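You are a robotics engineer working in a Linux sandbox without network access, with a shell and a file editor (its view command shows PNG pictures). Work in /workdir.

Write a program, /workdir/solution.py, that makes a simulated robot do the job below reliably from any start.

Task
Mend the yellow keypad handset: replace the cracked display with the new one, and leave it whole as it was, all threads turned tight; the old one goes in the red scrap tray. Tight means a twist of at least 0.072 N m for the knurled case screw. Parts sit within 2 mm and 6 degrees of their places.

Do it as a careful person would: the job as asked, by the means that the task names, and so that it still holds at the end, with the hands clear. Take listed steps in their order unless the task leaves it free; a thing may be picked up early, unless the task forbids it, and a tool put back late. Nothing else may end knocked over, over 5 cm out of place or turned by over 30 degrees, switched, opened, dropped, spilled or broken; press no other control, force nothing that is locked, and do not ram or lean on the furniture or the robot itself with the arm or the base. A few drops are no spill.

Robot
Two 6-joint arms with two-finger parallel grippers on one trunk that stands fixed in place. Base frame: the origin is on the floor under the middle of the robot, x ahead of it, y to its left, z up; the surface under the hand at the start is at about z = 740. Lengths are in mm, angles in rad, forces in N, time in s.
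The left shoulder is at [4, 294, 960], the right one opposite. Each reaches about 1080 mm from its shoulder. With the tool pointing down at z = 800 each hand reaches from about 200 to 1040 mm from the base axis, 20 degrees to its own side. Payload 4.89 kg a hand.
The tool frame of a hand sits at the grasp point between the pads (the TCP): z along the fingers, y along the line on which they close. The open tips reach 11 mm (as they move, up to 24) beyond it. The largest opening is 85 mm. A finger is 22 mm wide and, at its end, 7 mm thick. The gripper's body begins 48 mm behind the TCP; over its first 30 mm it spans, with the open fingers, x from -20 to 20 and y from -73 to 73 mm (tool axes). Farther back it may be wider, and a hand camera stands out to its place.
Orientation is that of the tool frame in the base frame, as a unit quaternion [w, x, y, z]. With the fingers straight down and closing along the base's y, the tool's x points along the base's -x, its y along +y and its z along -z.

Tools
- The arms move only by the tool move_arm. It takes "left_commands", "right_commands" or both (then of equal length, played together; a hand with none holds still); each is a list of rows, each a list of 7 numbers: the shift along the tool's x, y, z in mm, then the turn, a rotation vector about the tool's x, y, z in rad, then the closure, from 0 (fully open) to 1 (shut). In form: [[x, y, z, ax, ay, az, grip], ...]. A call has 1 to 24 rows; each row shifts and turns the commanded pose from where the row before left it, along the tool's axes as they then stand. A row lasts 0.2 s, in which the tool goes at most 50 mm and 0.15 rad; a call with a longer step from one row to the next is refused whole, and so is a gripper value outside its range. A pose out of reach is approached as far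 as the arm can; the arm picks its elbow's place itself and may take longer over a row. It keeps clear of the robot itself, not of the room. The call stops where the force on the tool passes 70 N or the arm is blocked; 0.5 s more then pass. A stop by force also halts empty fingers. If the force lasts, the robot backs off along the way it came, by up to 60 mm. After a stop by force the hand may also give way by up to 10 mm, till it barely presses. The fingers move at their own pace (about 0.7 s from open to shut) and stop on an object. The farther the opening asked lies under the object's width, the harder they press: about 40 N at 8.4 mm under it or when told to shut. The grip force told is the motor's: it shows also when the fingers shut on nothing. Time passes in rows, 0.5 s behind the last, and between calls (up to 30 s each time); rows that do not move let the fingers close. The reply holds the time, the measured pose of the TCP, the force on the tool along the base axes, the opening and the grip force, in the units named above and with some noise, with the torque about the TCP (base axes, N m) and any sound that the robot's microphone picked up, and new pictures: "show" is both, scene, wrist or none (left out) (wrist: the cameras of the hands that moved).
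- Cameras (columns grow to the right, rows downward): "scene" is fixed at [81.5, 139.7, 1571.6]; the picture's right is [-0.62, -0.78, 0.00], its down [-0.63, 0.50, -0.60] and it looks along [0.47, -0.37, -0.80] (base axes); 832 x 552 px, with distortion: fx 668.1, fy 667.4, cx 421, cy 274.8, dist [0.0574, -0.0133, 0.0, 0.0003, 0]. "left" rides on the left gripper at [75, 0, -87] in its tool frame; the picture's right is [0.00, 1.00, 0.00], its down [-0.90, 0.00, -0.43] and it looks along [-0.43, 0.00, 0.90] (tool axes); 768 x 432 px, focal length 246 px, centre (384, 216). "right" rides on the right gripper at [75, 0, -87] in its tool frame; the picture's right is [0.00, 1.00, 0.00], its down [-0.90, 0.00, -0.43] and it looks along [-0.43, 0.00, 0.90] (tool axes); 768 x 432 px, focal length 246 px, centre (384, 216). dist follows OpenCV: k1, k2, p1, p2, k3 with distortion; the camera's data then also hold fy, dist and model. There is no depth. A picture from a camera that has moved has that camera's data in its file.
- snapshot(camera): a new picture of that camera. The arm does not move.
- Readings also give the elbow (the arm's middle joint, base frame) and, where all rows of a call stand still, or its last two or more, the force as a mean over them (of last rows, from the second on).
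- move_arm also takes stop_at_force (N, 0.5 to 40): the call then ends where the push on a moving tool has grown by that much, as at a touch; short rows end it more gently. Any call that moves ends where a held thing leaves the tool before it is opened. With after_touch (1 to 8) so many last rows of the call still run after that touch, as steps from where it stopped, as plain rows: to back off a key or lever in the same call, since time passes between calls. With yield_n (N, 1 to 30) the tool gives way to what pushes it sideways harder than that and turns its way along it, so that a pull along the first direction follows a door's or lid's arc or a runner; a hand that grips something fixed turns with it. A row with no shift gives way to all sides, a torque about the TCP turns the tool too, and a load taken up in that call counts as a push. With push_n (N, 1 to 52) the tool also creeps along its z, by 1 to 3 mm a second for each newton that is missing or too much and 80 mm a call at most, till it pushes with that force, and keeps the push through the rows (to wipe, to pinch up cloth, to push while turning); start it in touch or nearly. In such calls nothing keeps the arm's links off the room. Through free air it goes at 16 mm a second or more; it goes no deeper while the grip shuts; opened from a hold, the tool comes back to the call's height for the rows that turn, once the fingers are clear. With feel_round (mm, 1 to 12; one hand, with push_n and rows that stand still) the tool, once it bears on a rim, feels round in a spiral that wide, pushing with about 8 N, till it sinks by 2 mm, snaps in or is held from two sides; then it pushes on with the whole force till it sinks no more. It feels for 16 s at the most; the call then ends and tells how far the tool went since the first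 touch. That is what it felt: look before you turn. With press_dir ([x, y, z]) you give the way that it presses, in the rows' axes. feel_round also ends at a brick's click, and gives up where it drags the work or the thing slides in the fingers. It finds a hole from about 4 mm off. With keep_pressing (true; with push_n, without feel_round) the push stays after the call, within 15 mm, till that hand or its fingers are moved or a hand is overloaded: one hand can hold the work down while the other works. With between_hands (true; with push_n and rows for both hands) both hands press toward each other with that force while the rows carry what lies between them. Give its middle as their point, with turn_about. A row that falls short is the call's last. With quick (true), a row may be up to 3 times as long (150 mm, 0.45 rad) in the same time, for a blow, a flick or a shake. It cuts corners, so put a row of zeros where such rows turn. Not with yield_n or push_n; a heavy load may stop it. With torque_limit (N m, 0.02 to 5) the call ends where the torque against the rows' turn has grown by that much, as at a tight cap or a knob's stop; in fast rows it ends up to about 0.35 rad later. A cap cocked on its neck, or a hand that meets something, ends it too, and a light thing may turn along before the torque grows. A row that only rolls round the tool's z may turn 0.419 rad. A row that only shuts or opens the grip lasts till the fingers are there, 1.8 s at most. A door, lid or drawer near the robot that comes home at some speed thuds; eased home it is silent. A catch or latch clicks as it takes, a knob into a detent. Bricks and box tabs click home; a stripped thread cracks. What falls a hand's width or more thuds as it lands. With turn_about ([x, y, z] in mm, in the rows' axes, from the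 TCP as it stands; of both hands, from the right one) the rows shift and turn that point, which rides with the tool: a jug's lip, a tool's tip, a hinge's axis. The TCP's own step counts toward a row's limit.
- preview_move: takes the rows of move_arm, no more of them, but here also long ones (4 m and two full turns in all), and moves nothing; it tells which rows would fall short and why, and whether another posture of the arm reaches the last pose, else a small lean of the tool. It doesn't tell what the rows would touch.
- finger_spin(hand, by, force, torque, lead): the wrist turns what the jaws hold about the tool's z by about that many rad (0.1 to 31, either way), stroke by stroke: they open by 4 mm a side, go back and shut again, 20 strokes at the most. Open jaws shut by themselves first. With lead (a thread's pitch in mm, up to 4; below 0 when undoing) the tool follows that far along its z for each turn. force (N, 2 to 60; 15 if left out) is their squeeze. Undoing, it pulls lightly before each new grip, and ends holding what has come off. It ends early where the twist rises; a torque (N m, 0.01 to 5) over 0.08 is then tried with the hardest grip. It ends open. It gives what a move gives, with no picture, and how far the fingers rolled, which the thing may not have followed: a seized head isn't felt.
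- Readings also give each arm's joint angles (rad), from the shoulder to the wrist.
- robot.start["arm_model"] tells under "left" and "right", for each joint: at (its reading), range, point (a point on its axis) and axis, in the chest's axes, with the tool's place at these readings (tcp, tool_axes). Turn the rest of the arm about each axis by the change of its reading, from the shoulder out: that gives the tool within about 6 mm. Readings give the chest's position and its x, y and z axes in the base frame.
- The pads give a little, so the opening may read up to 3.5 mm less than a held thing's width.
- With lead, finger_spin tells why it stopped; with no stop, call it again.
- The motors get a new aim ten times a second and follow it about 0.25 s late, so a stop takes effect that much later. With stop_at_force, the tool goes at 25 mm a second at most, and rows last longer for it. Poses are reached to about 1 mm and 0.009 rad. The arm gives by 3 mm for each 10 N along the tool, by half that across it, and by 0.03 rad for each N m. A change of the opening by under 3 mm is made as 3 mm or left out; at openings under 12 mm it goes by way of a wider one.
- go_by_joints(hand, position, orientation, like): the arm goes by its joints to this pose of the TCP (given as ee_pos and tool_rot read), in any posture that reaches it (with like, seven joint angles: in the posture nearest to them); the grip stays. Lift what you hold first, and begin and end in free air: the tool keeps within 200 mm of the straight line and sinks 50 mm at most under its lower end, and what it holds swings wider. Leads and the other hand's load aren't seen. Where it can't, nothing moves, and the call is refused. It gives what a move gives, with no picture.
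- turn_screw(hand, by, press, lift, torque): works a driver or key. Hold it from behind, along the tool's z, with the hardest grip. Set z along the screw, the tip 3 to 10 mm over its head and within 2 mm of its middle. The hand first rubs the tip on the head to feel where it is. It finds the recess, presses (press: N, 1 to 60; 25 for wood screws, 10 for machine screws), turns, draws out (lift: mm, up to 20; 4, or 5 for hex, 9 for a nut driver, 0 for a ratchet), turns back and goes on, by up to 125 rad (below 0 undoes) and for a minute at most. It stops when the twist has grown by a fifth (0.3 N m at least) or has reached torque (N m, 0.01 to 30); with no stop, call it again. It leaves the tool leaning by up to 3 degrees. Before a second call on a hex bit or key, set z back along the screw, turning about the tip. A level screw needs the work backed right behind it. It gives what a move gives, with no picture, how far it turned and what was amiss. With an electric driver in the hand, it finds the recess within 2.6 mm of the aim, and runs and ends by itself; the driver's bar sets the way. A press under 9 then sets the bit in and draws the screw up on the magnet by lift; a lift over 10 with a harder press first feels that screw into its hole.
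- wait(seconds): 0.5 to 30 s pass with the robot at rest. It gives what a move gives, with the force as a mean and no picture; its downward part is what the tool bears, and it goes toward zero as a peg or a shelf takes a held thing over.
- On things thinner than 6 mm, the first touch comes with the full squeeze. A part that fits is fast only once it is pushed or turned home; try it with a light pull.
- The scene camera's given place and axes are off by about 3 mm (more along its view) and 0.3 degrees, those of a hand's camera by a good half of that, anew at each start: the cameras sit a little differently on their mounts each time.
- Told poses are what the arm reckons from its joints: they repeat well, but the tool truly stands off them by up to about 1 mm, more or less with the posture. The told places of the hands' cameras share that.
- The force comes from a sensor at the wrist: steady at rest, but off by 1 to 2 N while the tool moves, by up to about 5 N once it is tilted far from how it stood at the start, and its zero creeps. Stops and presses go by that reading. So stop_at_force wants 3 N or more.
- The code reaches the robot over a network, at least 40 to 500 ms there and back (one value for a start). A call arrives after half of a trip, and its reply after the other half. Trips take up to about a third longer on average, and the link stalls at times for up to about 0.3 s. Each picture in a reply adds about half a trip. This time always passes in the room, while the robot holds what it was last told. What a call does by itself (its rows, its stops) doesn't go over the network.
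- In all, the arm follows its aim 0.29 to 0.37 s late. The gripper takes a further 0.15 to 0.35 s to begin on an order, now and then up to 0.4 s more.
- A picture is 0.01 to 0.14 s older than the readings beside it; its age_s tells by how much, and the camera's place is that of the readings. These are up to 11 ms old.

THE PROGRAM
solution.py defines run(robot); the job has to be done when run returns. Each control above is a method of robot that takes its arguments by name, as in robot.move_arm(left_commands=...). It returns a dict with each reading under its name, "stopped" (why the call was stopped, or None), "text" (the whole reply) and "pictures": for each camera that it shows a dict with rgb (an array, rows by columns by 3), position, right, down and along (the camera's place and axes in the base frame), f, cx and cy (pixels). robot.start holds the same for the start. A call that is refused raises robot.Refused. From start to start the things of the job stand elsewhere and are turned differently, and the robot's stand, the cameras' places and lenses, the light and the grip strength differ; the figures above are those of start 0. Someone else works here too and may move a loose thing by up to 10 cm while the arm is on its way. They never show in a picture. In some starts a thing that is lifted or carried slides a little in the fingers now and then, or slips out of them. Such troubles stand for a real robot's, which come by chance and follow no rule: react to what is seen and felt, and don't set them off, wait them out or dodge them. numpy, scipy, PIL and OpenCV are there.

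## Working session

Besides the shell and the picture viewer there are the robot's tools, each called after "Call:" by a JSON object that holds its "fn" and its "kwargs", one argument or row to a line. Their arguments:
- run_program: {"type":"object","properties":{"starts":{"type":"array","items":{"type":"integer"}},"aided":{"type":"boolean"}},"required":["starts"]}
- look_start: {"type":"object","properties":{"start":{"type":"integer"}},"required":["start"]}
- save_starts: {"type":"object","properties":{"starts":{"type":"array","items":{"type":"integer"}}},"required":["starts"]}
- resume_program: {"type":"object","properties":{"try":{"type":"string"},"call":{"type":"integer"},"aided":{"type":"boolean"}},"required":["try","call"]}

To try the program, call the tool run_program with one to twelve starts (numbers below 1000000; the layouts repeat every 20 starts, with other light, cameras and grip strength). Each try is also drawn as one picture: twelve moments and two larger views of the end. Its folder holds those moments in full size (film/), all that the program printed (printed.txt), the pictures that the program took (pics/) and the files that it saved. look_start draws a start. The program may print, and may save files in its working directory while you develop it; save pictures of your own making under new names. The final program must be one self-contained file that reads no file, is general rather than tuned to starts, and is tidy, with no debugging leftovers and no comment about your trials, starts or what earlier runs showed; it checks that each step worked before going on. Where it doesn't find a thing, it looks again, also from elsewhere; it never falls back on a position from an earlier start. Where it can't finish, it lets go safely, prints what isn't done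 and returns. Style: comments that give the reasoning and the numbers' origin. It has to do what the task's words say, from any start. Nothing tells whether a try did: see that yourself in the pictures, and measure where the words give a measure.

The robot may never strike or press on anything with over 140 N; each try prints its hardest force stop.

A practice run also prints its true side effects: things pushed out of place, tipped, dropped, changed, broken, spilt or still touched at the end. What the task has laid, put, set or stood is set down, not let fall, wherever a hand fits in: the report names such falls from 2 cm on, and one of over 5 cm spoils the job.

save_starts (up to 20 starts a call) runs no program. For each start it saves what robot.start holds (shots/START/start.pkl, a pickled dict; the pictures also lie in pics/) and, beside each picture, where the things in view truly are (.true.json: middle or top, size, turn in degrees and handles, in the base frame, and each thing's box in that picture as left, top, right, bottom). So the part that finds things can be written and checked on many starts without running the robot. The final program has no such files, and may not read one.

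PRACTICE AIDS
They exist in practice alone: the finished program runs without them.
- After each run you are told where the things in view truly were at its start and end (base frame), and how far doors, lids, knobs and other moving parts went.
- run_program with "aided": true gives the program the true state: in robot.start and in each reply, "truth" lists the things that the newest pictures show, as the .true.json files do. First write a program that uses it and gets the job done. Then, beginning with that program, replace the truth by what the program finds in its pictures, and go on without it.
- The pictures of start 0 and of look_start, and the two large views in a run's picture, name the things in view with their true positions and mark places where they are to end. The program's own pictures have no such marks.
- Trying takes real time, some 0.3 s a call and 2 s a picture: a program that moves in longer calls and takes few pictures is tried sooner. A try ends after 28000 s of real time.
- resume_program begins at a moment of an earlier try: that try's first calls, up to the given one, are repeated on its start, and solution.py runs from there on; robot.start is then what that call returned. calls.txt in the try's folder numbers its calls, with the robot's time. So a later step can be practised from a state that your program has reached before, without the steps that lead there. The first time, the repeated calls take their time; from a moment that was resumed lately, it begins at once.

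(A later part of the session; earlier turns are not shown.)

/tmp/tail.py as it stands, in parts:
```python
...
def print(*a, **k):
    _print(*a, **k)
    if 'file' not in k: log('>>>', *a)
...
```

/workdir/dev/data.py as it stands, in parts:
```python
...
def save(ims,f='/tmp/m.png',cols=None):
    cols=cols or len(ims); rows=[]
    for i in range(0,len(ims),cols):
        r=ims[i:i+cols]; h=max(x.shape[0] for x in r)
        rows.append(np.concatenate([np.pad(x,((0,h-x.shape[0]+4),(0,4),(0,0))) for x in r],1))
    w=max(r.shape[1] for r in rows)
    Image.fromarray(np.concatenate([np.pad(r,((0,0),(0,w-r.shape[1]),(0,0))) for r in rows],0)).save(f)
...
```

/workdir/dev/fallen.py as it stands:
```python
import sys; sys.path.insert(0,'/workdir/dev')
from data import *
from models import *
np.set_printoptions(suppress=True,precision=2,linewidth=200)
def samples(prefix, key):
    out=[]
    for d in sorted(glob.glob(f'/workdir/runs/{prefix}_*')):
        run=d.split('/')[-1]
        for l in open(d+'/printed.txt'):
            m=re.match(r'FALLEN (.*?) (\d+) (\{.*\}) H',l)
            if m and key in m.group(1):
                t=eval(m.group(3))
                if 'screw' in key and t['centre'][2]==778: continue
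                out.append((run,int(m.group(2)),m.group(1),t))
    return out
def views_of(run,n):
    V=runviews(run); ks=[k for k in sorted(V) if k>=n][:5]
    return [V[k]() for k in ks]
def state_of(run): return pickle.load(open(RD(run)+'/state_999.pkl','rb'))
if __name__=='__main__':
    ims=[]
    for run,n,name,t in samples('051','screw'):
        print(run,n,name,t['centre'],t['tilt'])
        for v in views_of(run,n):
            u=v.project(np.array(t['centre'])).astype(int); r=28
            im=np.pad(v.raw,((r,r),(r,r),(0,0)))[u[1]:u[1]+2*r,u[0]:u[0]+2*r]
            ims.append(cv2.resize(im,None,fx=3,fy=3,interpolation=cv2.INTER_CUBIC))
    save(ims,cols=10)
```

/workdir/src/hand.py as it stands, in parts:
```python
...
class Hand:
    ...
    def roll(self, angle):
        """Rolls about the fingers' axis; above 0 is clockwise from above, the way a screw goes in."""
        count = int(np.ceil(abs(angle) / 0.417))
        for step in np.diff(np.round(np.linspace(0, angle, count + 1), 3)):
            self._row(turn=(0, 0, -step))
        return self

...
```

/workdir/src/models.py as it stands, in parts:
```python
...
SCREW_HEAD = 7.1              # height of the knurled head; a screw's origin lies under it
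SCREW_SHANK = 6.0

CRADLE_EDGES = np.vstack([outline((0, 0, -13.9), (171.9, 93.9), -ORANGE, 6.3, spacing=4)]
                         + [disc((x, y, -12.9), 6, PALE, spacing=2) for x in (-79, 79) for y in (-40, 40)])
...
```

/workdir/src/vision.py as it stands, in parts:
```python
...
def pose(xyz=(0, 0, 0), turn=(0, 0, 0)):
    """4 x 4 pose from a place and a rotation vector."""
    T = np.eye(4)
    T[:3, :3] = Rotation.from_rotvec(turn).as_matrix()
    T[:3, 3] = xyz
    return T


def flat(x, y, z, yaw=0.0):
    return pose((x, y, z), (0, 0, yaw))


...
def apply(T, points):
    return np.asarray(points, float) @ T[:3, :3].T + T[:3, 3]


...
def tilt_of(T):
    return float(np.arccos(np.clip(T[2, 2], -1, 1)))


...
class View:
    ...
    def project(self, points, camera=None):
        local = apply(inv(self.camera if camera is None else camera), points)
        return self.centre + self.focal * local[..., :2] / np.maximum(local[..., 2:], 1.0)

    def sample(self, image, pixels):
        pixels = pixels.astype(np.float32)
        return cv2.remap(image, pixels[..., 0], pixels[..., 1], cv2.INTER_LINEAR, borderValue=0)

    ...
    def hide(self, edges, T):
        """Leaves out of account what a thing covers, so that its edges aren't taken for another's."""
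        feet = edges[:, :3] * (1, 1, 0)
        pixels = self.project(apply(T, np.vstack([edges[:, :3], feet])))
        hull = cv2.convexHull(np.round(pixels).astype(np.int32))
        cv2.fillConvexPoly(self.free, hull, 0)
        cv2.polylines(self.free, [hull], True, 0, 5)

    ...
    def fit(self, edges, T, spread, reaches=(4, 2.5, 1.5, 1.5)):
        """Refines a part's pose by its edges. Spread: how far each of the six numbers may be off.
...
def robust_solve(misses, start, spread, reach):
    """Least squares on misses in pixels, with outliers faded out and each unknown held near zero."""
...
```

View /tmp/m.png

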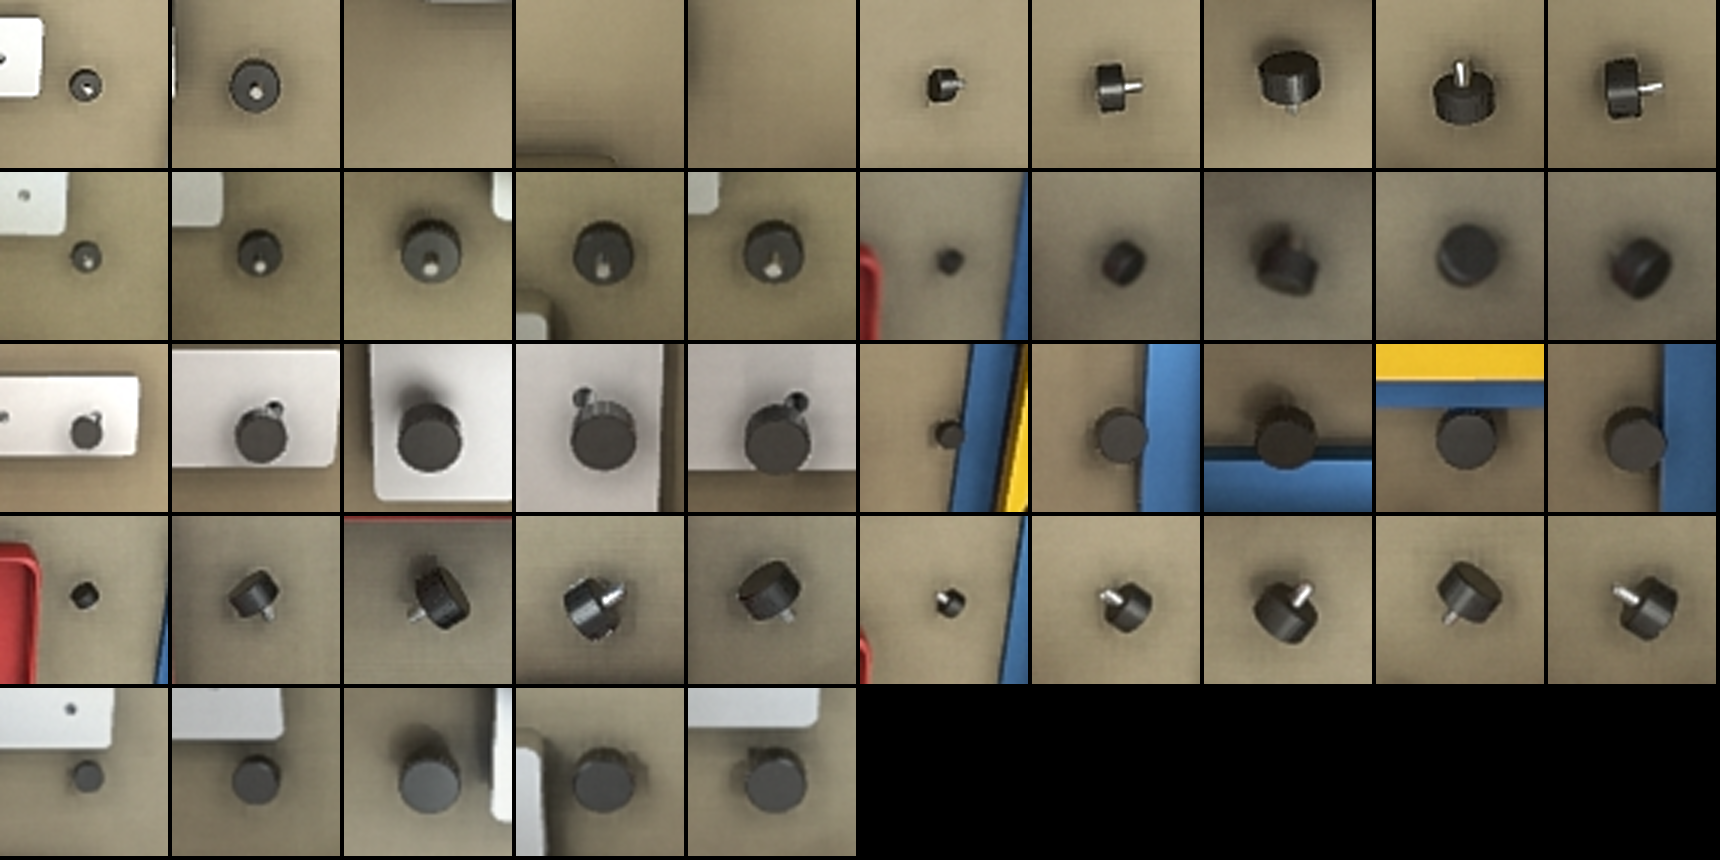

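```bash
cd /workdir; cat > src/lost.py <<'E'
from vision import *
from models import *

# --------------------------------------------------------------------------- a screw that has fallen

WAYS = np.array([(np.cos(t), np.sin(t)) for t in np.linspace(0, 2 * np.pi, 48, endpoint=False)])


def dark_spot(views, middle, reach, heights):
    """The middle of a dark thing of a screw head's size that two views agree on, or None."""
    cell = np.clip(reach / 60, 0.7, 2.0)
    axis = np.arange(-reach, reach, cell)
    best = 0.25, None
    for z in heights:
        grid = np.stack(np.broadcast_arrays(middle[0] + axis[:, None], middle[1] + axis, z), -1)
        darkness = []
        for view in views:
            pixels = view.project(grid)
            light = cv2.GaussianBlur(view.sample(view.rgb, pixels).max(2), (0, 0), 3 / cell)
            ring = [np.roll(light, np.round(13 / cell * way).astype(int), (0, 1)) for way in WAYS[::4]]
            # A quarter of the ring may be dark too: the screw tends to roll up against something.
            darkness.append((view.sample(view.free, pixels) > 0.99)
                            * (1 - light / (np.percentile(ring, 25, 0) + 0.01)))
        score = np.median(darkness, 0) * 0.7 + np.mean(darkness, 0) * 0.3
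        if score.max() > best[0]:
            best = score.max(), grid[np.unravel_index(score.argmax(), score.shape)]
    return best


def dark_outline(view, centre):
    """The pixels at which the dark spot round that point ends."""
    size = SCREW_WIDTH / 2 * view.focal[0] / np.linalg.norm(view.camera[:3, 3] - centre)
    rays = view.project(centre) + WAYS[:, None] * np.arange(0.1 * size, 1.8 * size, 0.25)[:, None]
    light = view.sample(view.rgb, rays).max(2)
    # The first steep rise counts, not a brighter edge beyond it.
    rise = (light[:, 8:] - light[:, :-8]) / np.maximum.accumulate(light, 1)[:, :-8]
    edge = rays[np.arange(len(WAYS)), rise.argmax(1) + 4]
    return edge[view.sample(view.free, edge[None])[0] > 0.99]


def shank_sign(views, centre, axis):
    """How clearly a thin bright or dark line runs from the head along the axis."""
    ridges = []
    for view in views:
        side = np.cross(axis, view.camera[:3, 3] - centre)
        line = centre + np.outer(SCREW_HEAD / 2 + SCREW_SHANK * np.linspace(0.4, 0.9, 4), axis)
        lines = line + np.outer((-3, 0, 3), side / np.linalg.norm(side))[:, None]
        left, mid, right = view.sample(view.rgb, view.project(lines))
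        ridges.append(np.abs(mid - np.clip(mid, np.minimum(left, right), np.maximum(left, right))).mean())
    return np.mean(ridges)


def screw_pose(views, centre):
    """The pose of a screw that lies anyhow, by its head's outlines, and the share of them that fit."""
    outlines = [dark_outline(view, centre) for view in views]
    rims = np.vstack([np.c_[WAYS * SCREW_WIDTH / 2, np.full(len(WAYS), z)] for z in (-SCREW_HEAD / 2, SCREW_HEAD / 2)])
    best = np.inf, None, 0
    for tilt, ways in ((0, WAYS[:1]), (0.8, WAYS[::8]), (1.57, WAYS[:24:6])):
        for way in ways:
            start = pose(centre, tilt * np.r_[way, 0])

            def misses(c):
                # How far each point lies outside the rims' hull, which is the most in any direction.
                T = start @ pose(c[:3], (c[3], c[4], 0))
                return np.concatenate([np.max(points @ WAYS.T - np.max(view.project(apply(T, rims)) @ WAYS.T, 0), 1)
                                       for view, points in zip(views, outlines)])

            c = np.zeros(5)
            for reach in (6, 2):
                c = robust_solve(misses, c, (3, 3, 3, 0.5, 0.5), reach)
            cost = np.minimum(np.abs(misses(c)), 1.5).mean()
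            if cost < best[0]:
                best = cost, start @ pose(c[:3], (c[3], c[4], 0)), np.mean(np.abs(misses(c)) < 0.8)
    _, T, share = best
    centre, axis = T[:3, 3], T[:3, 2]
    # A shank that points down may be hidden, so that is assumed unless it shows at the other end.
    a, b = shank_sign(views, centre, axis), shank_sign(views, centre, -axis)
    if a > b + 0.04 * axis[2]:
        T = T @ pose(turn=(np.pi, 0, 0))
    return T @ flat(0, 0, -SCREW_HEAD / 2), share, a, b, outlines
E
python - <<'E'
s=open('/workdir/src/models.py').read()
s=s.replace("SCREW_SHANK = 6.0\n","SCREW_SHANK = 6.0\nSCREW_WIDTH = 13.6\n")
open('/workdir/src/models.py','w').write(s)
E
cat > dev/t_screw.py <<'E'
from fallen import *
from lost import *
import time
ims=[]
for run,n,name,t in samples(sys.argv[1],'screw'):
    vs=views_of(run,n); S=state_of(run); b=S['bench']; c=np.array(t['centre'])
    t0=time.time()
    for v in vs:
        for k,(T,e) in S['things'].items():
            if k=='upper screw' and name=='lower screw': v.hide(e,T)
    far=dark_spot(vs[2:],c+(20,-10,0),200,b+np.array([4,9,15,21,28,38]))
    q,p=dark_spot(vs[2:],c+(2,-1,0),30,b+np.arange(2,42,2.))
    print(run,name,c,t['tilt'],'far',far[0].round(2),far[1],'near %.2f'%q,p,end=' ')
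    if p is None: print(); continue
    T,share,a,bb,O=screw_pose(vs[2:],p)
    print('->',apply(T,(0,0,0.5)),'tilt %.0f az %.0f share %.2f shank %.3f %.3f  %.1fs'%(np.degrees(tilt_of(T)),np.degrees(np.arctan2(T[1,2],T[0,2])),share,a,bb,time.time()-t0))
    for v,o in zip(vs[2:],O):
        u=v.project(c).astype(int); r=20; s=5
        im=cv2.resize(v.raw[u[1]-r:u[1]+r,u[0]-r:u[0]+r],None,fx=s,fy=s,interpolation=cv2.INTER_CUBIC)
        f=lambda p:tuple(np.round((p-u+r+0.5)*s-0.5).astype(int))
        for z in (0,7.1):
            for p_ in v.project(apply(T,np.c_[WAYS*6.8,np.full(48,z)])): cv2.circle(im,f(p_),1,(0,255,0) if z else (0,160,255),-1)
        cv2.line(im,f(v.project(apply(T,(0,0,0)))),f(v.project(apply(T,(0,0,-6)))),(0,160,255),1)
        for p_ in o: cv2.circle(im,f(p_),1,(255,0,0),-1)
        ims.append(im)
save(ims,cols=9)
E
cd dev; python t_screw.py 051
```

```text
051_start62 lower screw [ 599. -350.  747.] 180 far 0.47 [ 559.   -264.    744.26] near 0.25 None 
051_start62 upper screw [ 555. -261.  747.] 90 far 0.51 [ 557.   -265.    744.26] near 0.51 [ 557.1  -265.4   744.26] -> [ 555.27 -260.74  747.05] tilt 92 az -84 share 0.91 shank 0.024 0.437  0.3s
051_start63 lower screw [ 565. -310.  747.] 180 far 0.51 [ 569.   -234.    754.66] near 0.43 [ 565.   -313.    741.66] -> [ 564.98 -310.26  746.93] tilt 179 az -73 share 0.85 shank 0.482 0.007  0.3s
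051_start65 upper screw [ 630. -291.  745.] 48 far 0.54 [ 632.   -289.    744.06] near 0.55 [ 632.1  -289.8   744.06] -> [ 629.73 -291.37  745.83] tilt 51 az 67 share 0.81 shank 0.017 0.010  0.3s
051_start66 lower screw [ 539. -445.  759.] 0 far 0.54 [ 569.   -337.    755.16] near 0.53 [ 539.7  -446.6   758.16] -> [ 539.7  -444.74  758.25] tilt 4 az -153 share 0.77 shank 0.002 0.026  0.3s
051_start66 upper screw [ 636. -364.  747.] 11 far 0.48 [ 538.   -448.    755.16] near 0.44 [ 638.8  -366.3   746.16] -> [ 636.55 -365.03  747.22] tilt 25 az 69 share 0.80 shank 0.027 0.005  0.3s
051_start69 upper screw [ 652. -299.  747.] 90 far 0.46 [ 652.   -303.    743.86] near 0.46 [ 650.6  -299.9   741.86] -> [ 651.78 -298.91  746.86] tilt 91 az -146 share 0.78 shank 0.211 0.012  0.3s
051_start70 upper screw [ 608. -339.  747.] 90 far 0.46 [ 574.   -259.    777.96] near 0.46 [ 610.8  -337.1   745.96] -> [ 607.3  -338.45  746.51] tilt 90 az 52 share 0.86 shank 0.012 0.282  0.3s
051_start71 upper screw [ 566. -331.  747.] 0 far 0.51 [ 594.   -239.    754.96] near 0.42 [ 566.   -333.3   741.96] -> [ 566.22 -330.62  745.3 ] tilt 17 az -80 share 0.58 shank 0.005 0.020  0.3s
```

View /tmp/m.png

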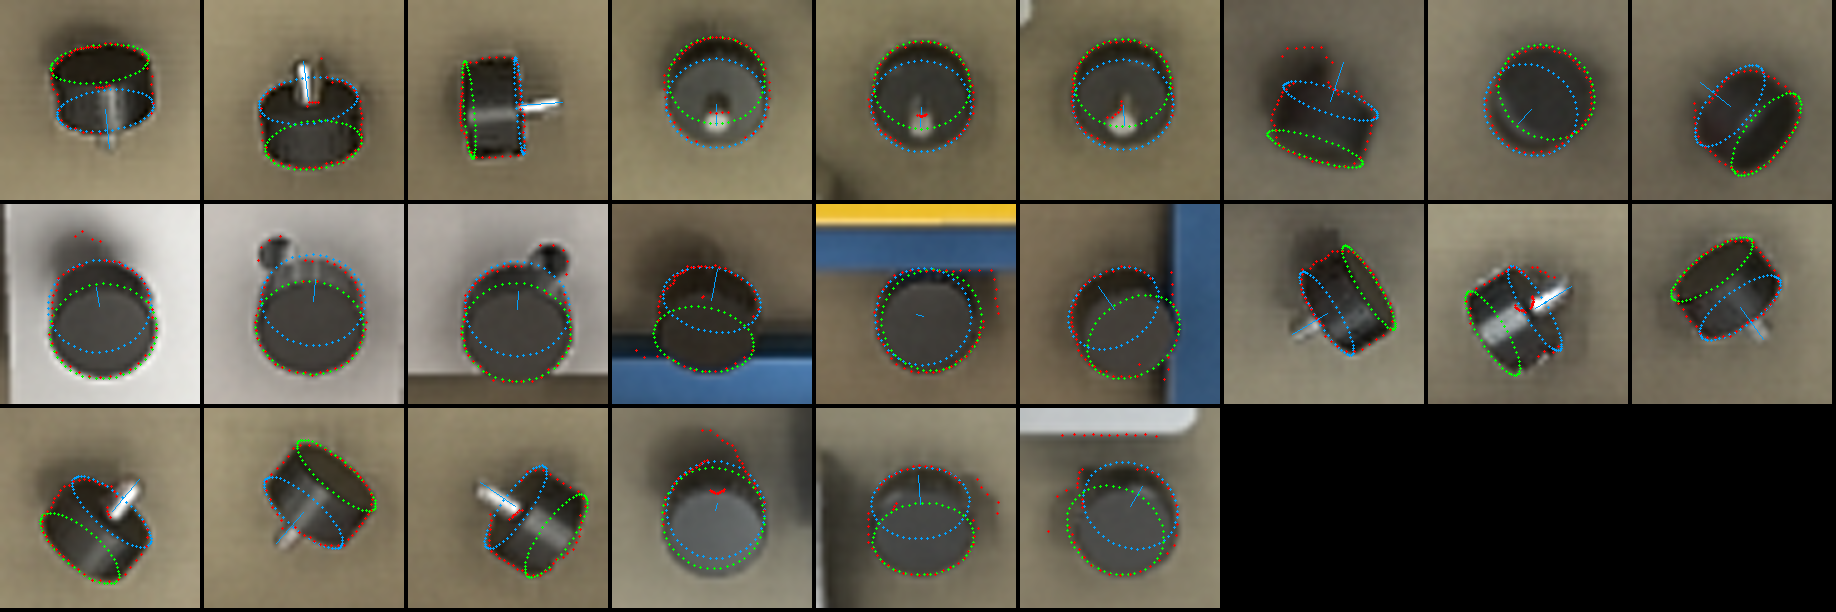

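```bash
cd /workdir; ls; ls src dev; wc -l src/*; cat dev/mk.py; cat dev/mkdev.py
```

```text
debug.txt
dev
pics
runs
shots
solution.py
src
src_bak_019
src_bak_025
src_bak_034
src_bak_047
start0
dev:
around.sh
b1.py
b2.py
b3.py
b4.py
b5.py
base.py
bundle.py
data.py
e1.py
e2.py
e3.py
e4.py
e5.py
e6.py
e7.py
e8.py
fallen.py
mk.py
mkdev.py
mkx.py
mont.py
mount0.npy
mount9.npy
show.sh
t1.py
t_screw.py
tail.py
vis.py
x1.py
x_bias.py
x_check.py
x_drops.py
x_lean.py
x_reach.py
x_rel.py
x_rework.py
x_tight.py
xh.py

src:
hand.py
job.py
lost.py
models.py
vision.py
  136 src/hand.py
  641 src/job.py
   80 src/lost.py
   44 src/models.py
  327 src/vision.py
 1228 total
import sys,re
"""build solution.py from src modules (+ optional dev tails)"""
parts=[]
for f in sys.argv[1:]:
    s=open(f).read()
    s=re.sub(r'^from (vision|models|hand|job) import \*\n','',s,flags=re.M)
    parts.append(s.strip('\n')+'\n')
open('/workdir/solution.py','w').write('\n\n'.join(parts))
"""python dev/mkdev.py [run call [laststep]] [extra.py]"""
import sys,subprocess,glob,pickle
a=sys.argv[1:]; extra=[x for x in a if x.endswith('.py')]; a=[x for x in a if not x.endswith('.py')]
t=open('/workdir/dev/tail.py').read()
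if a:
    f=glob.glob(f'/workdir/runs/{a[0]}/**/state_{a[1]}.pkl',recursive=True)[0]
    t=t.replace('RESUME = None',f'RESUME = ({a[0]!r}, {a[1]}, {a[2] if len(a)>2 else None})\nSTATE = {open(f,"rb").read()!r}')
open('/tmp/tail.py','w').write(t)
subprocess.run(['python','dev/mk.py','src/vision.py','src/models.py','src/hand.py','src/job.py','/tmp/tail.py',*extra],cwd='/workdir')
```

```bash
cd /workdir; cat src/vision.py src/models.py
```

```text
import cv2
import numpy as np
from scipy.spatial.transform import Rotation


# --------------------------------------------------------------------------- poses

def pose(xyz=(0, 0, 0), turn=(0, 0, 0)):
    """4 x 4 pose from a place and a rotation vector."""
    T = np.eye(4)
    T[:3, :3] = Rotation.from_rotvec(turn).as_matrix()
    T[:3, 3] = xyz
    return T


def flat(x, y, z, yaw=0.0):
    return pose((x, y, z), (0, 0, yaw))


def inv(T):
    return np.linalg.inv(T)


def apply(T, points):
    return np.asarray(points, float) @ T[:3, :3].T + T[:3, 3]


def twist(T):
    """Shift and rotation vector of a pose, as six numbers."""
    return np.r_[T[:3, 3], Rotation.from_matrix(T[:3, :3]).as_rotvec()]


def yaw_of(T):
    return float(np.arctan2(T[1, 0], T[0, 0]))


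def tilt_of(T):
    return float(np.arccos(np.clip(T[2, 2], -1, 1)))


def levelled(T):
    return flat(*T[:3, 3], yaw_of(T))


def raised(T, dz):
    return pose((0, 0, dz)) @ T


def at_height(T, z):
    return raised(T, z - T[2, 3])


def apart(A, B):
    """The distance between two poses, seen from above."""
    return float(np.linalg.norm(A[:2, 3] - B[:2, 3]))


def wrap(angle):
    return (angle + np.pi) % (2 * np.pi) - np.pi


def finger_reach(opening):
    """How far the fingertips stand beyond the TCP: they ride on links 57 mm long."""
    return np.sqrt(57.15 ** 2 - (opening / 2 - 4.9) ** 2) - 32.8


# --------------------------------------------------------------------------- edge models

# Colour differences (weights of R, G, B) that rise across an edge from outside to inside.
LIGHT = np.array([1, 1, 1]) / 3
YELLOW = np.array([0.5, 0.5, -1])
GREEN = np.array([-1.0, 1, 0])
RED = np.array([1, -0.5, -0.5])
ORANGE = np.array([1.0, 0, -1])
PALE = np.array([1.0, 0, 0])  # white on the blue cradle
WHITE = np.array([0, 0, 1.0]) # white on the beige bench
ANY = np.zeros(3)             # for outlines whose background varies: any change of colour counts


def outline(centre, size, colour, radius=0.0, wall=0.0, hole=False, spacing=2.0):
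    """Edge samples round a level, rounded rectangle (a circle where the radius is half the size).

    A row holds the point, the outward normal in the plane, the colour weights and the height of the
    side wall below the point. Where that wall faces the camera, its foot is the edge that shows.
    """
    a, b = size[0] / 2 - radius, size[1] / 2 - radius
    samples = []
    for k, (far, half) in enumerate(((a, b), (b, a), (a, b), (b, a))):
        out = np.array([np.cos(k * np.pi / 2), np.sin(k * np.pi / 2)])
        along = np.array([-out[1], out[0]])
        usable = half - (0 if radius else min(1.0, half / 2))   # blur rounds sharp corners off
        count = int(np.ceil(2 * usable / spacing))
        for s in (np.arange(count) + 0.5) / max(count, 1) * 2 - 1:
            samples.append(((far + radius) * out + s * usable * along, out))
        count = int(np.ceil(radius * np.pi / 2 / spacing))
        for t in (np.arange(count) + 0.5) / max(count, 1) * np.pi / 2:
            normal = np.cos(t) * out + np.sin(t) * along
            samples.append((far * out + half * along + radius * normal, normal))
    sign = -1 if hole else 1
    return np.array([[centre[0] + p[0], centre[1] + p[1], centre[2], *(sign * n), *colour, wall]
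                     for p, n in samples])


def disc(centre, diameter, colour, wall=0.0, hole=False, spacing=1.5):
    return outline(centre, (diameter, diameter), colour, diameter / 2, wall, hole, spacing)


def shifted(edges, xyz):
    edges = edges.copy()
    edges[:, :3] += xyz
    return edges


def edge_points(edges, T, eye):
    """The samples as seen from the eye: points in the part's frame, and normals in the base frame."""
    points = edges[:, :3].copy()
    normals = np.c_[edges[:, 3:5], np.zeros(len(edges))] @ T[:3, :3].T
    facing = np.sum((eye - apply(T, points)) * normals, 1) > 0
    points[facing, 2] -= edges[facing, 8]
    return points, normals


# --------------------------------------------------------------------------- pictures

GAMMA = 2.0

# How far a pose may be off its guess (mm along x, y, z and rad about them).
LEVEL = (2, 2, 0.15, 0.001, 0.001, 0.03)
SEATED = (1, 1, 1, 0.015, 0.015, 0.015)
LOOSE = (3, 3, 6, 0.08, 0.08, 0.05)
IN_PADS = (2, 0.7, 0.8, 0.004, 0.02, 0.008)
UPRIGHT = (2, 1, 0.01, 0.001, 0.001, 0.001)


class View:
    """A picture of the hand camera, with the camera's pose and the part of it that the gripper hides."""

    def __init__(self, picture, tool, opening, mount=None):
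        # The told places of camera and tool err differently. Things are wanted where the tool finds
        # them, so the camera's place is reckoned from the TCP: the mount leads from there to the lens.
        axes = np.column_stack([picture[k] for k in ('right', 'down', 'along')])
        self.anchor = pose(tool[:3, 3], Rotation.from_matrix(axes).as_rotvec())
        self.mount = pose(apply(inv(self.anchor), picture['position'])) if mount is None else mount
        self.camera = self.anchor @ self.mount
        self.tool = tool
        self.focal = np.array([picture['f'], picture.get('fy', picture['f'])])
        self.centre = np.array([picture['cx'], picture['cy']]) - 0.5
        rgb = picture['rgb'].astype(np.float32)
        self.free = self._free_of_gripper(rgb.shape[:2], opening)
        # Contrast thresholds are given for a picture whose bright quarter begins at 1.
        rgb /= max(np.percentile(rgb[self.free > 0].mean(1), 75), 1.0)
        self.rgb = cv2.GaussianBlur(rgb, (0, 0), 0.6)
        # The lens blurs light, not pixel values: in those, bright things look bigger than they are.
        self.light = cv2.GaussianBlur(rgb ** GAMMA, (0, 0), 0.6)

    def project(self, points, camera=None):
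        local = apply(inv(self.camera if camera is None else camera), points)
        return self.centre + self.focal * local[..., :2] / np.maximum(local[..., 2:], 1.0)

    def sample(self, image, pixels):
        pixels = pixels.astype(np.float32)
        return cv2.remap(image, pixels[..., 0], pixels[..., 1], cv2.INTER_LINEAR, borderValue=0)

    def _free_of_gripper(self, shape, opening):
        free = np.full(shape, 1, np.uint8)
        tip, inner = finger_reach(opening), opening / 2
        for side in (-1, 1):
            pad = [(x, y, z) for x in (-11, 11) for y in (inner, inner + 7.5) for z in (tip, tip - 38)]
            links = [(x, y, z) for x in (-14, 14) for y, z in
                     ((inner + 5, tip - 45), (inner + 26, tip - 43))]
            links += [(x, y, -62) for x in (-20, 20) for y in (16, 66)]
            for box in (pad, links):
                pixels = self.project(apply(self.tool, np.array(box) * (1, side, 1)))
                cv2.fillConvexPoly(free, cv2.convexHull(np.round(pixels).astype(np.int32)), 0)
        palm = [(x, y, z) for x in (-20, 20) for y in (-30, 30) for z in (-57, -70)]
        pixels = self.project(apply(self.tool, palm))
        cv2.fillConvexPoly(free, cv2.convexHull(np.round(pixels).astype(np.int32)), 0)
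        # The margin covers the error of the camera's told mount.
        return cv2.erode(free, np.ones((9, 9), np.uint8), borderValue=0).astype(np.float32)

    def hide(self, edges, T):
        """Leaves out of account what a thing covers, so that its edges aren't taken for another's."""
        feet = edges[:, :3] * (1, 1, 0)
        pixels = self.project(apply(T, np.vstack([edges[:, :3], feet])))
        hull = cv2.convexHull(np.round(pixels).astype(np.int32))
        cv2.fillConvexPoly(self.free, hull, 0)
        cv2.polylines(self.free, [hull], True, 0, 5)

    def in_sight(self, edges, T):
        """The share of the samples that the picture would show."""
        return self.sample(self.free, self.project(apply(T, edges[:, :3]))[None]).mean()

    def find_edges(self, edges, T, reach):
        """Looks across each sample for its edge, up to reach pixels either way.

        Returns the samples in sight: their points, the edge's normal and place in the picture, and
        whether one was found.
        """
        points, normals = edge_points(edges, T, self.camera[:3, 3])
        world = apply(T, points)
        at = self.project(world)
        tangent = self.project(world + 0.1 * np.cross(T[:3, 2], normals)) - at
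        tangent /= np.linalg.norm(tangent, axis=1, keepdims=True) + 1e-9
        across = np.c_[tangent[:, 1], -tangent[:, 0]]
        across *= np.sign(np.sum(across * (self.project(world + 0.1 * normals) - at), 1))[:, None]
        seen = self.sample(self.free, at[None])[0] > 0.99
        offsets = np.arange(-reach - 1.5, reach + 1.51, 0.5)
        line = at[:, None] + offsets[None, :, None] * across[:, None]

        def steps(image):
            profile = sum(self.sample(image, line + s * tangent[:, None]) for s in (-1, 0, 1)) / 3
            change, colours = profile[:, :-4] - profile[:, 4:], edges[:, 5:8]
            return np.where(colours.any(1)[:, None], np.einsum('nkc,nc->nk', change, colours),
                            np.sqrt(np.mean(change ** 2, 2)))

        step, contrast = steps(self.light), steps(self.rgb)[:, 1:-1]
        left, mid, right = step[:, :-2], step[:, 1:-1], step[:, 2:]
        offsets = offsets[3:-3]
        # Of the peaks, a near one is preferred unless a far one is much stronger.
        worth = np.where((mid >= left) & (mid > right) & (contrast > 0.03),
                         np.sqrt(np.abs(contrast)) / (1 + (offsets / reach) ** 2), 0)
        rows, best = np.arange(len(at)), worth.argmax(1)
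        left, mid, right = left[rows, best], mid[rows, best], right[rows, best]
        found = worth[rows, best] > 0
        fine = np.where(found, 0.25 * (right - left) / np.maximum(2 * mid - left - right, 1e-6), 0)
        place = at + (offsets[best] + fine)[:, None] * across
        return points[seen], across[seen], place[seen], found[seen]

    def fit(self, edges, T, spread, reaches=(4, 2.5, 1.5, 1.5)):
        """Refines a part's pose by its edges. Spread: how far each of the six numbers may be off.

        Returns the pose and the share of the samples in sight that lie on an edge.
        """
        start, change = T, np.zeros(6)
        for reach in reaches:
            points, across, place, found = self.find_edges(edges, T, reach)
            if found.sum() < 6:
                return T, 0.0

            def misses(c):
                at = self.project(apply(start @ pose(c[:3], c[3:]), points[found]))
                return np.sum((at - place[found]) * across[found], 1)

            change = robust_solve(misses, change, spread, reach)
            T = start @ pose(change[:3], change[3:])
        return T, np.sum(np.abs(misses(change)) < 0.7) / max(len(points), 0.3 * len(edges))

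    def search(self, edges, centre, reach, yaws, cell):
        """The level pose within reach of the centre (and at its height) that suits the edges best."""
        cells = int(np.ceil(reach / cell))
        margin = int(np.ceil(np.hypot(edges[:, 0], edges[:, 1]).max() / cell)) + 1
        axis = np.arange(-cells - margin, cells + margin + 1) * cell
        grid = np.stack([*np.meshgrid(axis, axis, indexing='ij'), np.zeros((len(axis),) * 2)], -1) + centre
        blur = max(0.5, 0.5 * cell * self.focal[0] / np.linalg.norm(self.camera[:3, 3] - centre))
        smooth = cv2.GaussianBlur(self.rgb, (0, 0), blur)
        maps = {}

        def slopes(height, colour):
            """Unit gradients of a top view at that height, as complex numbers; faint ones count for less."""
            if (height, colour) not in maps:
                pixels = self.project(grid + (0, 0, height))
                gx, gy = np.gradient(cv2.GaussianBlur(self.sample(smooth, pixels), (0, 0), 0.8), axis=(0, 1))
                slope = gx + 1j * gy
                # Squaring doubles the angle, which drops an edge's sign.
                slope = slope @ np.float32(colour) if any(colour) else np.mean(slope ** 2, 2)
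                faint = 0.02 if any(colour) else 0.02 ** 2
                maps[height, colour] = slope * (self.sample(self.free, pixels) > 0.99) / (np.abs(slope) + faint)
            return maps[height, colour]

        best, size = (-np.inf, None), 2 * cells + 1
        for yaw in yaws:
            T = flat(*centre, yaw)
            points, normals = edge_points(edges, T, self.camera[:3, 3])
            corners = np.round((apply(T, points) - centre)[:, :2] / cell).astype(int) + margin
            score = np.zeros((size, size), np.float32)
            for (i, j), point, normal, edge in zip(corners, points, normals, edges):
                inward = complex(-normal[0], normal[1]) ** (1 if edge[5:8].any() else 2)
                score += (inward * slopes(point[2], tuple(edge[5:8]))[i:i + size, j:j + size]).real
            i, j = np.unravel_index(score.argmax(), score.shape)
            if score[i, j] > best[0]:
                best = score[i, j], flat(*(centre + np.array([i - cells, j - cells, 0]) * cell), yaw)
        return best[1]

    def find(self, edges, near, reach, period):
        """Searches coarsely through all turns that look different, then finely round the best."""
        size = np.hypot(edges[:, 0], edges[:, 1]).max()
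        cell = np.clip(min(reach / 30, size / 8), 1, 3)
        # One step of the turn moves the farthest edge by two cells.
        step = 2 * cell / size
        turns = np.arange(-period / 2, period / 2, step) if period else np.zeros(1)
        T = self.search(edges, near[:3, 3], reach, yaw_of(near) + turns, cell)
        turns = step * np.linspace(-0.75, 0.75, 7) if period else turns
        return self.search(edges, T[:3, 3], 2 * cell, yaw_of(T) + turns, max(cell / 3, 0.7))


def robust_solve(misses, start, spread, reach):
    """Least squares on misses in pixels, with outliers faded out and each unknown held near zero."""
    x, spread = np.array(start, float), np.array(spread, float)
    for scale in np.geomspace(max(reach, 0.5), max(reach / 4, 0.4), 4):
        now = misses(x)
        slope = np.column_stack([(misses(x + 1e-3 * d) - now) / 1e-3 for d in np.diag(spread)])
        # Neighbouring samples err alike, so each counts as good to a pixel only.
        weight = 1 / (1 + (now / scale) ** 2) ** 2
        normal = slope.T @ (weight[:, None] * slope) + np.eye(len(x))
        x -= spread * np.linalg.solve(normal, slope.T @ (weight * now) + x / spread)
    return x


def calibrate(views, edges, T, height_spread):
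    """The camera's true mount and the pose of a level thing, from views of it from all round.

    The thing stays put while the camera's error turns with the hand, which tells the two apart.
    """
    sightings = [view.find_edges(edges, view.fit(edges, view.find(edges, T, 15, 0), LOOSE)[0], 1.5)
                 for view in views]

    def misses(c):
        thing, mount = T @ pose(c[6:9], c[9:]), views[0].mount @ pose(c[:3], c[3:6])
        return np.concatenate([np.sum((view.project(apply(thing, points), view.anchor @ mount) - place)
                                      * across, 1)[found]
                               for view, (points, across, place, found) in zip(views, sightings)])

    x, spread = np.zeros(12), [1.5, 1.5, 2.5, 0.004, 0.004, 0.004, 3, 3, height_spread, 0.002, 0.002, 0.03]
    for reach in (30, 7, 1.5, 1.5):
        x = robust_solve(misses, x, spread, reach)
    share = np.sum(np.abs(misses(x)) < 0.7) / sum(len(found) for *_, found in sightings)
    return views[0].mount @ pose(x[:3], x[3:6]), T @ pose(x[6:9], x[9:]), share
from vision import *

# --------------------------------------------------------------------------- the things of the job
# Sizes are in mm, measured in close-up pictures. A part's frame has its origin in the middle of its
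# underside, and x runs from the keypad's end of the handset to the earpiece's end. The handset's own
# frame lies in the top face of its black body, where display, retainer and cover all rest.

BENCH = 740.0                 # from the robot's description; a touch on the handset refines it
BODY_TOP = 22.0               # above the bench
COVER_TOP = 11.5
SCREW_X = (-61.0, 61.0)
SCREW_HEAD = 7.1              # height of the knurled head; a screw's origin lies under it
SCREW_SHANK = 6.0
SCREW_WIDTH = 13.6

CRADLE_EDGES = np.vstack([outline((0, 0, -13.9), (171.9, 93.9), -ORANGE, 6.3, spacing=4)]
                         + [disc((x, y, -12.9), 6, PALE, spacing=2) for x in (-79, 79) for y in (-40, 40)])
COVER_EDGES = np.vstack([outline((0, 0, COVER_TOP), (136.1, 58.1), YELLOW, 7.4, wall=COVER_TOP, spacing=3),
                         outline((21, 0, COVER_TOP), (39.7, 37.7), YELLOW, hole=True, spacing=3),
                         outline((-28, 0, COVER_TOP), (40.4, 39.2), YELLOW, hole=True, spacing=3)])
BOSS_EDGES = np.vstack([disc((x, 0, 10), size, colour, hole=hole, spacing=1.2) for x in SCREW_X
                        for size, colour, hole in ((10.2, YELLOW, False), (3.9, LIGHT, True))])
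SHELL_EDGES = np.vstack([outline((0, 0, 0), (136, 58.1), ORANGE, 7.4, wall=10, spacing=4), BOSS_EDGES])
BODY_EDGES = np.vstack([SHELL_EDGES, outline((0, 0, 0.2), (102, 46.1), GREEN, 2, spacing=3)])
RETAINER_EDGES = np.vstack([outline((0, 0, 5.2), (106.5, 50.2), ANY, 2, spacing=3),
                            outline((21, 0, 5.2), (39.8, 37.7), ANY, hole=True, spacing=3)])
KEYPAD_EDGES = np.vstack([outline((x, y, 7.2), (6.2, 10.9), LIGHT, spacing=4)
                          for x in (-16, -8, 0, 8) for y in (-13, 0, 13)]
                         + [outline((16, y, 7.2), (6.2, 10.9), colour, spacing=2)
                            for y, colour in ((-13, RED), (13, GREEN))])
EARPIECE_EDGES = np.vstack([outline((0, 0, 4), (8.6, 22.1), RED, 1, wall=4, spacing=1.5),
                            outline((0, 0, 4), (3, 15.2), RED, hole=True, spacing=1.5)])
TAB_EDGES = outline((-21.6, 0, 4), (2.7, 18.1), ORANGE, spacing=0.8)
DISPLAY_EDGES = np.vstack([outline((0, 0, 4), (45.8, 43.8), ANY, spacing=3), TAB_EDGES])
SCREW_EDGES = disc((0, 0, SCREW_HEAD), 13.5, ANY, wall=SCREW_HEAD, spacing=0.7)
# On the cover the head's side mirrors the yellow, so that its top shows better than its outline.
HEAD_EDGES = np.vstack([SCREW_EDGES, disc((0, 0, SCREW_HEAD), 13.5, -YELLOW, spacing=0.7)])
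BLOCK_EDGES = outline((0, 0, 12), (34.2, 76.2), WHITE, 3.5, spacing=3)
TRAY_EDGES = outline((0, 0, 22), (109.5, 129.7), RED, 10, wall=12, spacing=5)   # its wall tapers, so less of it shows
BOARD_EDGES = np.vstack([outline((0, 0, 5), (290, 200), GREEN, 9, spacing=8),
                         outline((55, 50, 19), (112, 30), LIGHT, spacing=5),
                         outline((73, -50, 16), (94, 32), LIGHT, spacing=5),
                         outline((-100, 50, 12), (28, 28), LIGHT, spacing=5),
                         outline((-30, -50, 12), (8, 18), LIGHT, spacing=5)])
```

```bash
cd /workdir; cat src/hand.py
```

```text
from vision import *

# --------------------------------------------------------------------------- the arm

FLIP = np.diag([-1.0, 1, -1, 1])
WRIST_LIMIT = 2.95            # the last joint's range is 3.05 either way


class Mishap(Exception):
    """A move went wrong, for instance because a part slipped out. The step can be tried again."""


class Unfinished(Exception):
    """The job cannot go on; the message says why."""


class Hand:
    """One arm. Its poses are upright: flat(x, y, z, 0) has the fingers down and the camera toward the robot.

    Moves are first queued as rows and then sent together by go(), as every call costs time.
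    """

    def __init__(self, robot, side):
        self.robot, self.side = robot, side
        self.mount = None             # the camera's, once it is measured
        self.rows = []
        self._read(robot.start)
        self.aim = self.at.copy()
        self.closure = float(np.clip(1 - self.opening / 85, 0, 1))

    def _read(self, reply):
        def told(name):
            return reply[f'{self.side}_{name}']
        w, x, y, z = told('tool_rot')
        self.at = pose(told('ee_pos'), Rotation.from_quat([x, y, z, w]).as_rotvec()) @ FLIP
        self.opening = told('width')
        self.force = np.array(reply.get(f'{self.side}_mean force', told('force')))
        self.torque = told('ft_torque')[2]
        self.wrist = told('joint angles')[6]

    def _row(self, shift=(0, 0, 0), turn=(0, 0, 0)):
        """Queues one row in the upright axes, rounded as the arm will round it."""
        shift, turn = np.round(shift, 1), np.round(turn, 3)
        self.aim = self.aim @ pose(shift, turn)
        self.wrist -= turn[2]
        self.rows.append([*map(float, FLIP[:3, :3] @ shift), *map(float, FLIP[:3, :3] @ turn), self.closure])

    def rest(self, rows=1):
        for _ in range(rows):
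            self._row()
        return self

    def jaws(self, opening):
        self.closure = float(np.clip(1 - opening / 85, 0, 1))
        return self.rest()

    def roll(self, angle):
        """Rolls about the fingers' axis; above 0 is clockwise from above, the way a screw goes in."""
        count = int(np.ceil(abs(angle) / 0.417))
        for step in np.diff(np.round(np.linspace(0, angle, count + 1), 3)):
            self._row(turn=(0, 0, -step))
        return self

    def to(self, goal, step=35.0):
        """Goes straight to the goal, after rolling the way round that the wrist allows."""
        roll = -wrap(yaw_of(goal) - yaw_of(self.aim))
        if abs(self.wrist + roll) > WRIST_LIMIT + 0.05:
            roll -= np.sign(roll) * 2 * np.pi
        if abs(roll) > 0.3:
            self.roll(roll)
        start = self.aim
        change = twist(inv(start) @ goal)
        count = int(max(1, np.ceil(np.linalg.norm(change[:3]) / step), np.ceil(np.linalg.norm(change[3:]) / 0.12)))
        for share in np.arange(1, count + 1) / count:
            row = twist(inv(self.aim) @ start @ pose(share * change[:3], share * change[3:]))
            self._row(row[:3], row[3:])
        return self

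    def by(self, dz, step=35.0):
        return self.to(raised(self.aim, dz), step)

    def align(self, goal):
        """Goes to a goal close by. The arm ignores turns under 0.009 rad, so it swings wider and back."""
        return self.to(goal @ flat(0, 0, 0, 0.022)).to(goal)

    def go(self, **options):
        """Sends the queued rows. Returns whether a guarded move ended at a touch."""
        rows, self.rows = self.rows, []
        for first in range(0, len(rows), 24):
            reply = self.robot.move_arm(**{f'{self.side}_commands': rows[first:first + 24]}, show='none', **options)
            self._read(reply)
            why = reply['stopped']
            if why and 'stop_at_force' in options and 'as was asked' in why:
                self.aim = at_height(self.aim, self.at[2, 3])
                return True
            if why or 'out of reach' in reply['text']:
                self.aim = self.at.copy()
                # Where the arm has run into something, another attempt would only do so again.
                raise (Mishap if not why or 'left the tool' in why else Unfinished)(why or 'a pose is out of reach')
        return False

    def arrive(self):
        """Ends a move in free air, and learns from it how the arm's landings lie off their aims."""
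        turned = any(np.linalg.norm(row[3:6]) > 0.015 for row in self.rows)
        self.rest().go()
        miss = twist(inv(self.aim) @ self.at)
        if np.linalg.norm(miss[:3]) > 5:
            self.aim = self.at.copy()
            raise Mishap('the arm fell short of its goal')
        # Each landing scatters by 0.25 mm on its own, so only a part of the miss is taken over.
        self.aim = self.aim @ pose(0.3 * miss[:3], 0.3 * turned * miss[3:])

    def settle(self, goal):
        """Lands the fingertips within 0.35 mm of the goal, seen from above.

        The joints move in steps, which leave the tool up to 1 mm off. A lean too slight to matter
        makes them round differently, so leans along a spiral are tried till one lands well.
        """
        tips = flat(0, 0, -finger_reach(self.opening))
        for k in range(12):
            lean = 0.0015 * np.sqrt(k) * np.array([np.cos(2.4 * k), np.sin(2.4 * k), 0])
            self.to(goal @ flat(0, 0, 3, 0.022)).to(goal @ tips @ pose(turn=lean) @ inv(tips)).arrive()
            if apart(self.at @ tips, goal @ tips) < 0.35 + 0.05 * max(k - 5, 0):
                return

    def lower(self, depth, step=1.5):
        """Goes down by the depth or till it touches; slowly, as a stop takes 0.3 s to act."""
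        return self.by(-depth, step).go(stop_at_force=3.5)

    def press(self, depth=1.2):
        """Leans on what it touches; the arm gives like a spring of 3.3 N a millimetre."""
        self.to(at_height(self.aim, self.at[2, 3] - depth)).rest(2).go()

    def look(self):
        picture = self.robot.snapshot(camera=self.side)['pictures'][self.side]
        return View(picture, self.at @ FLIP, self.opening, self.mount)
```

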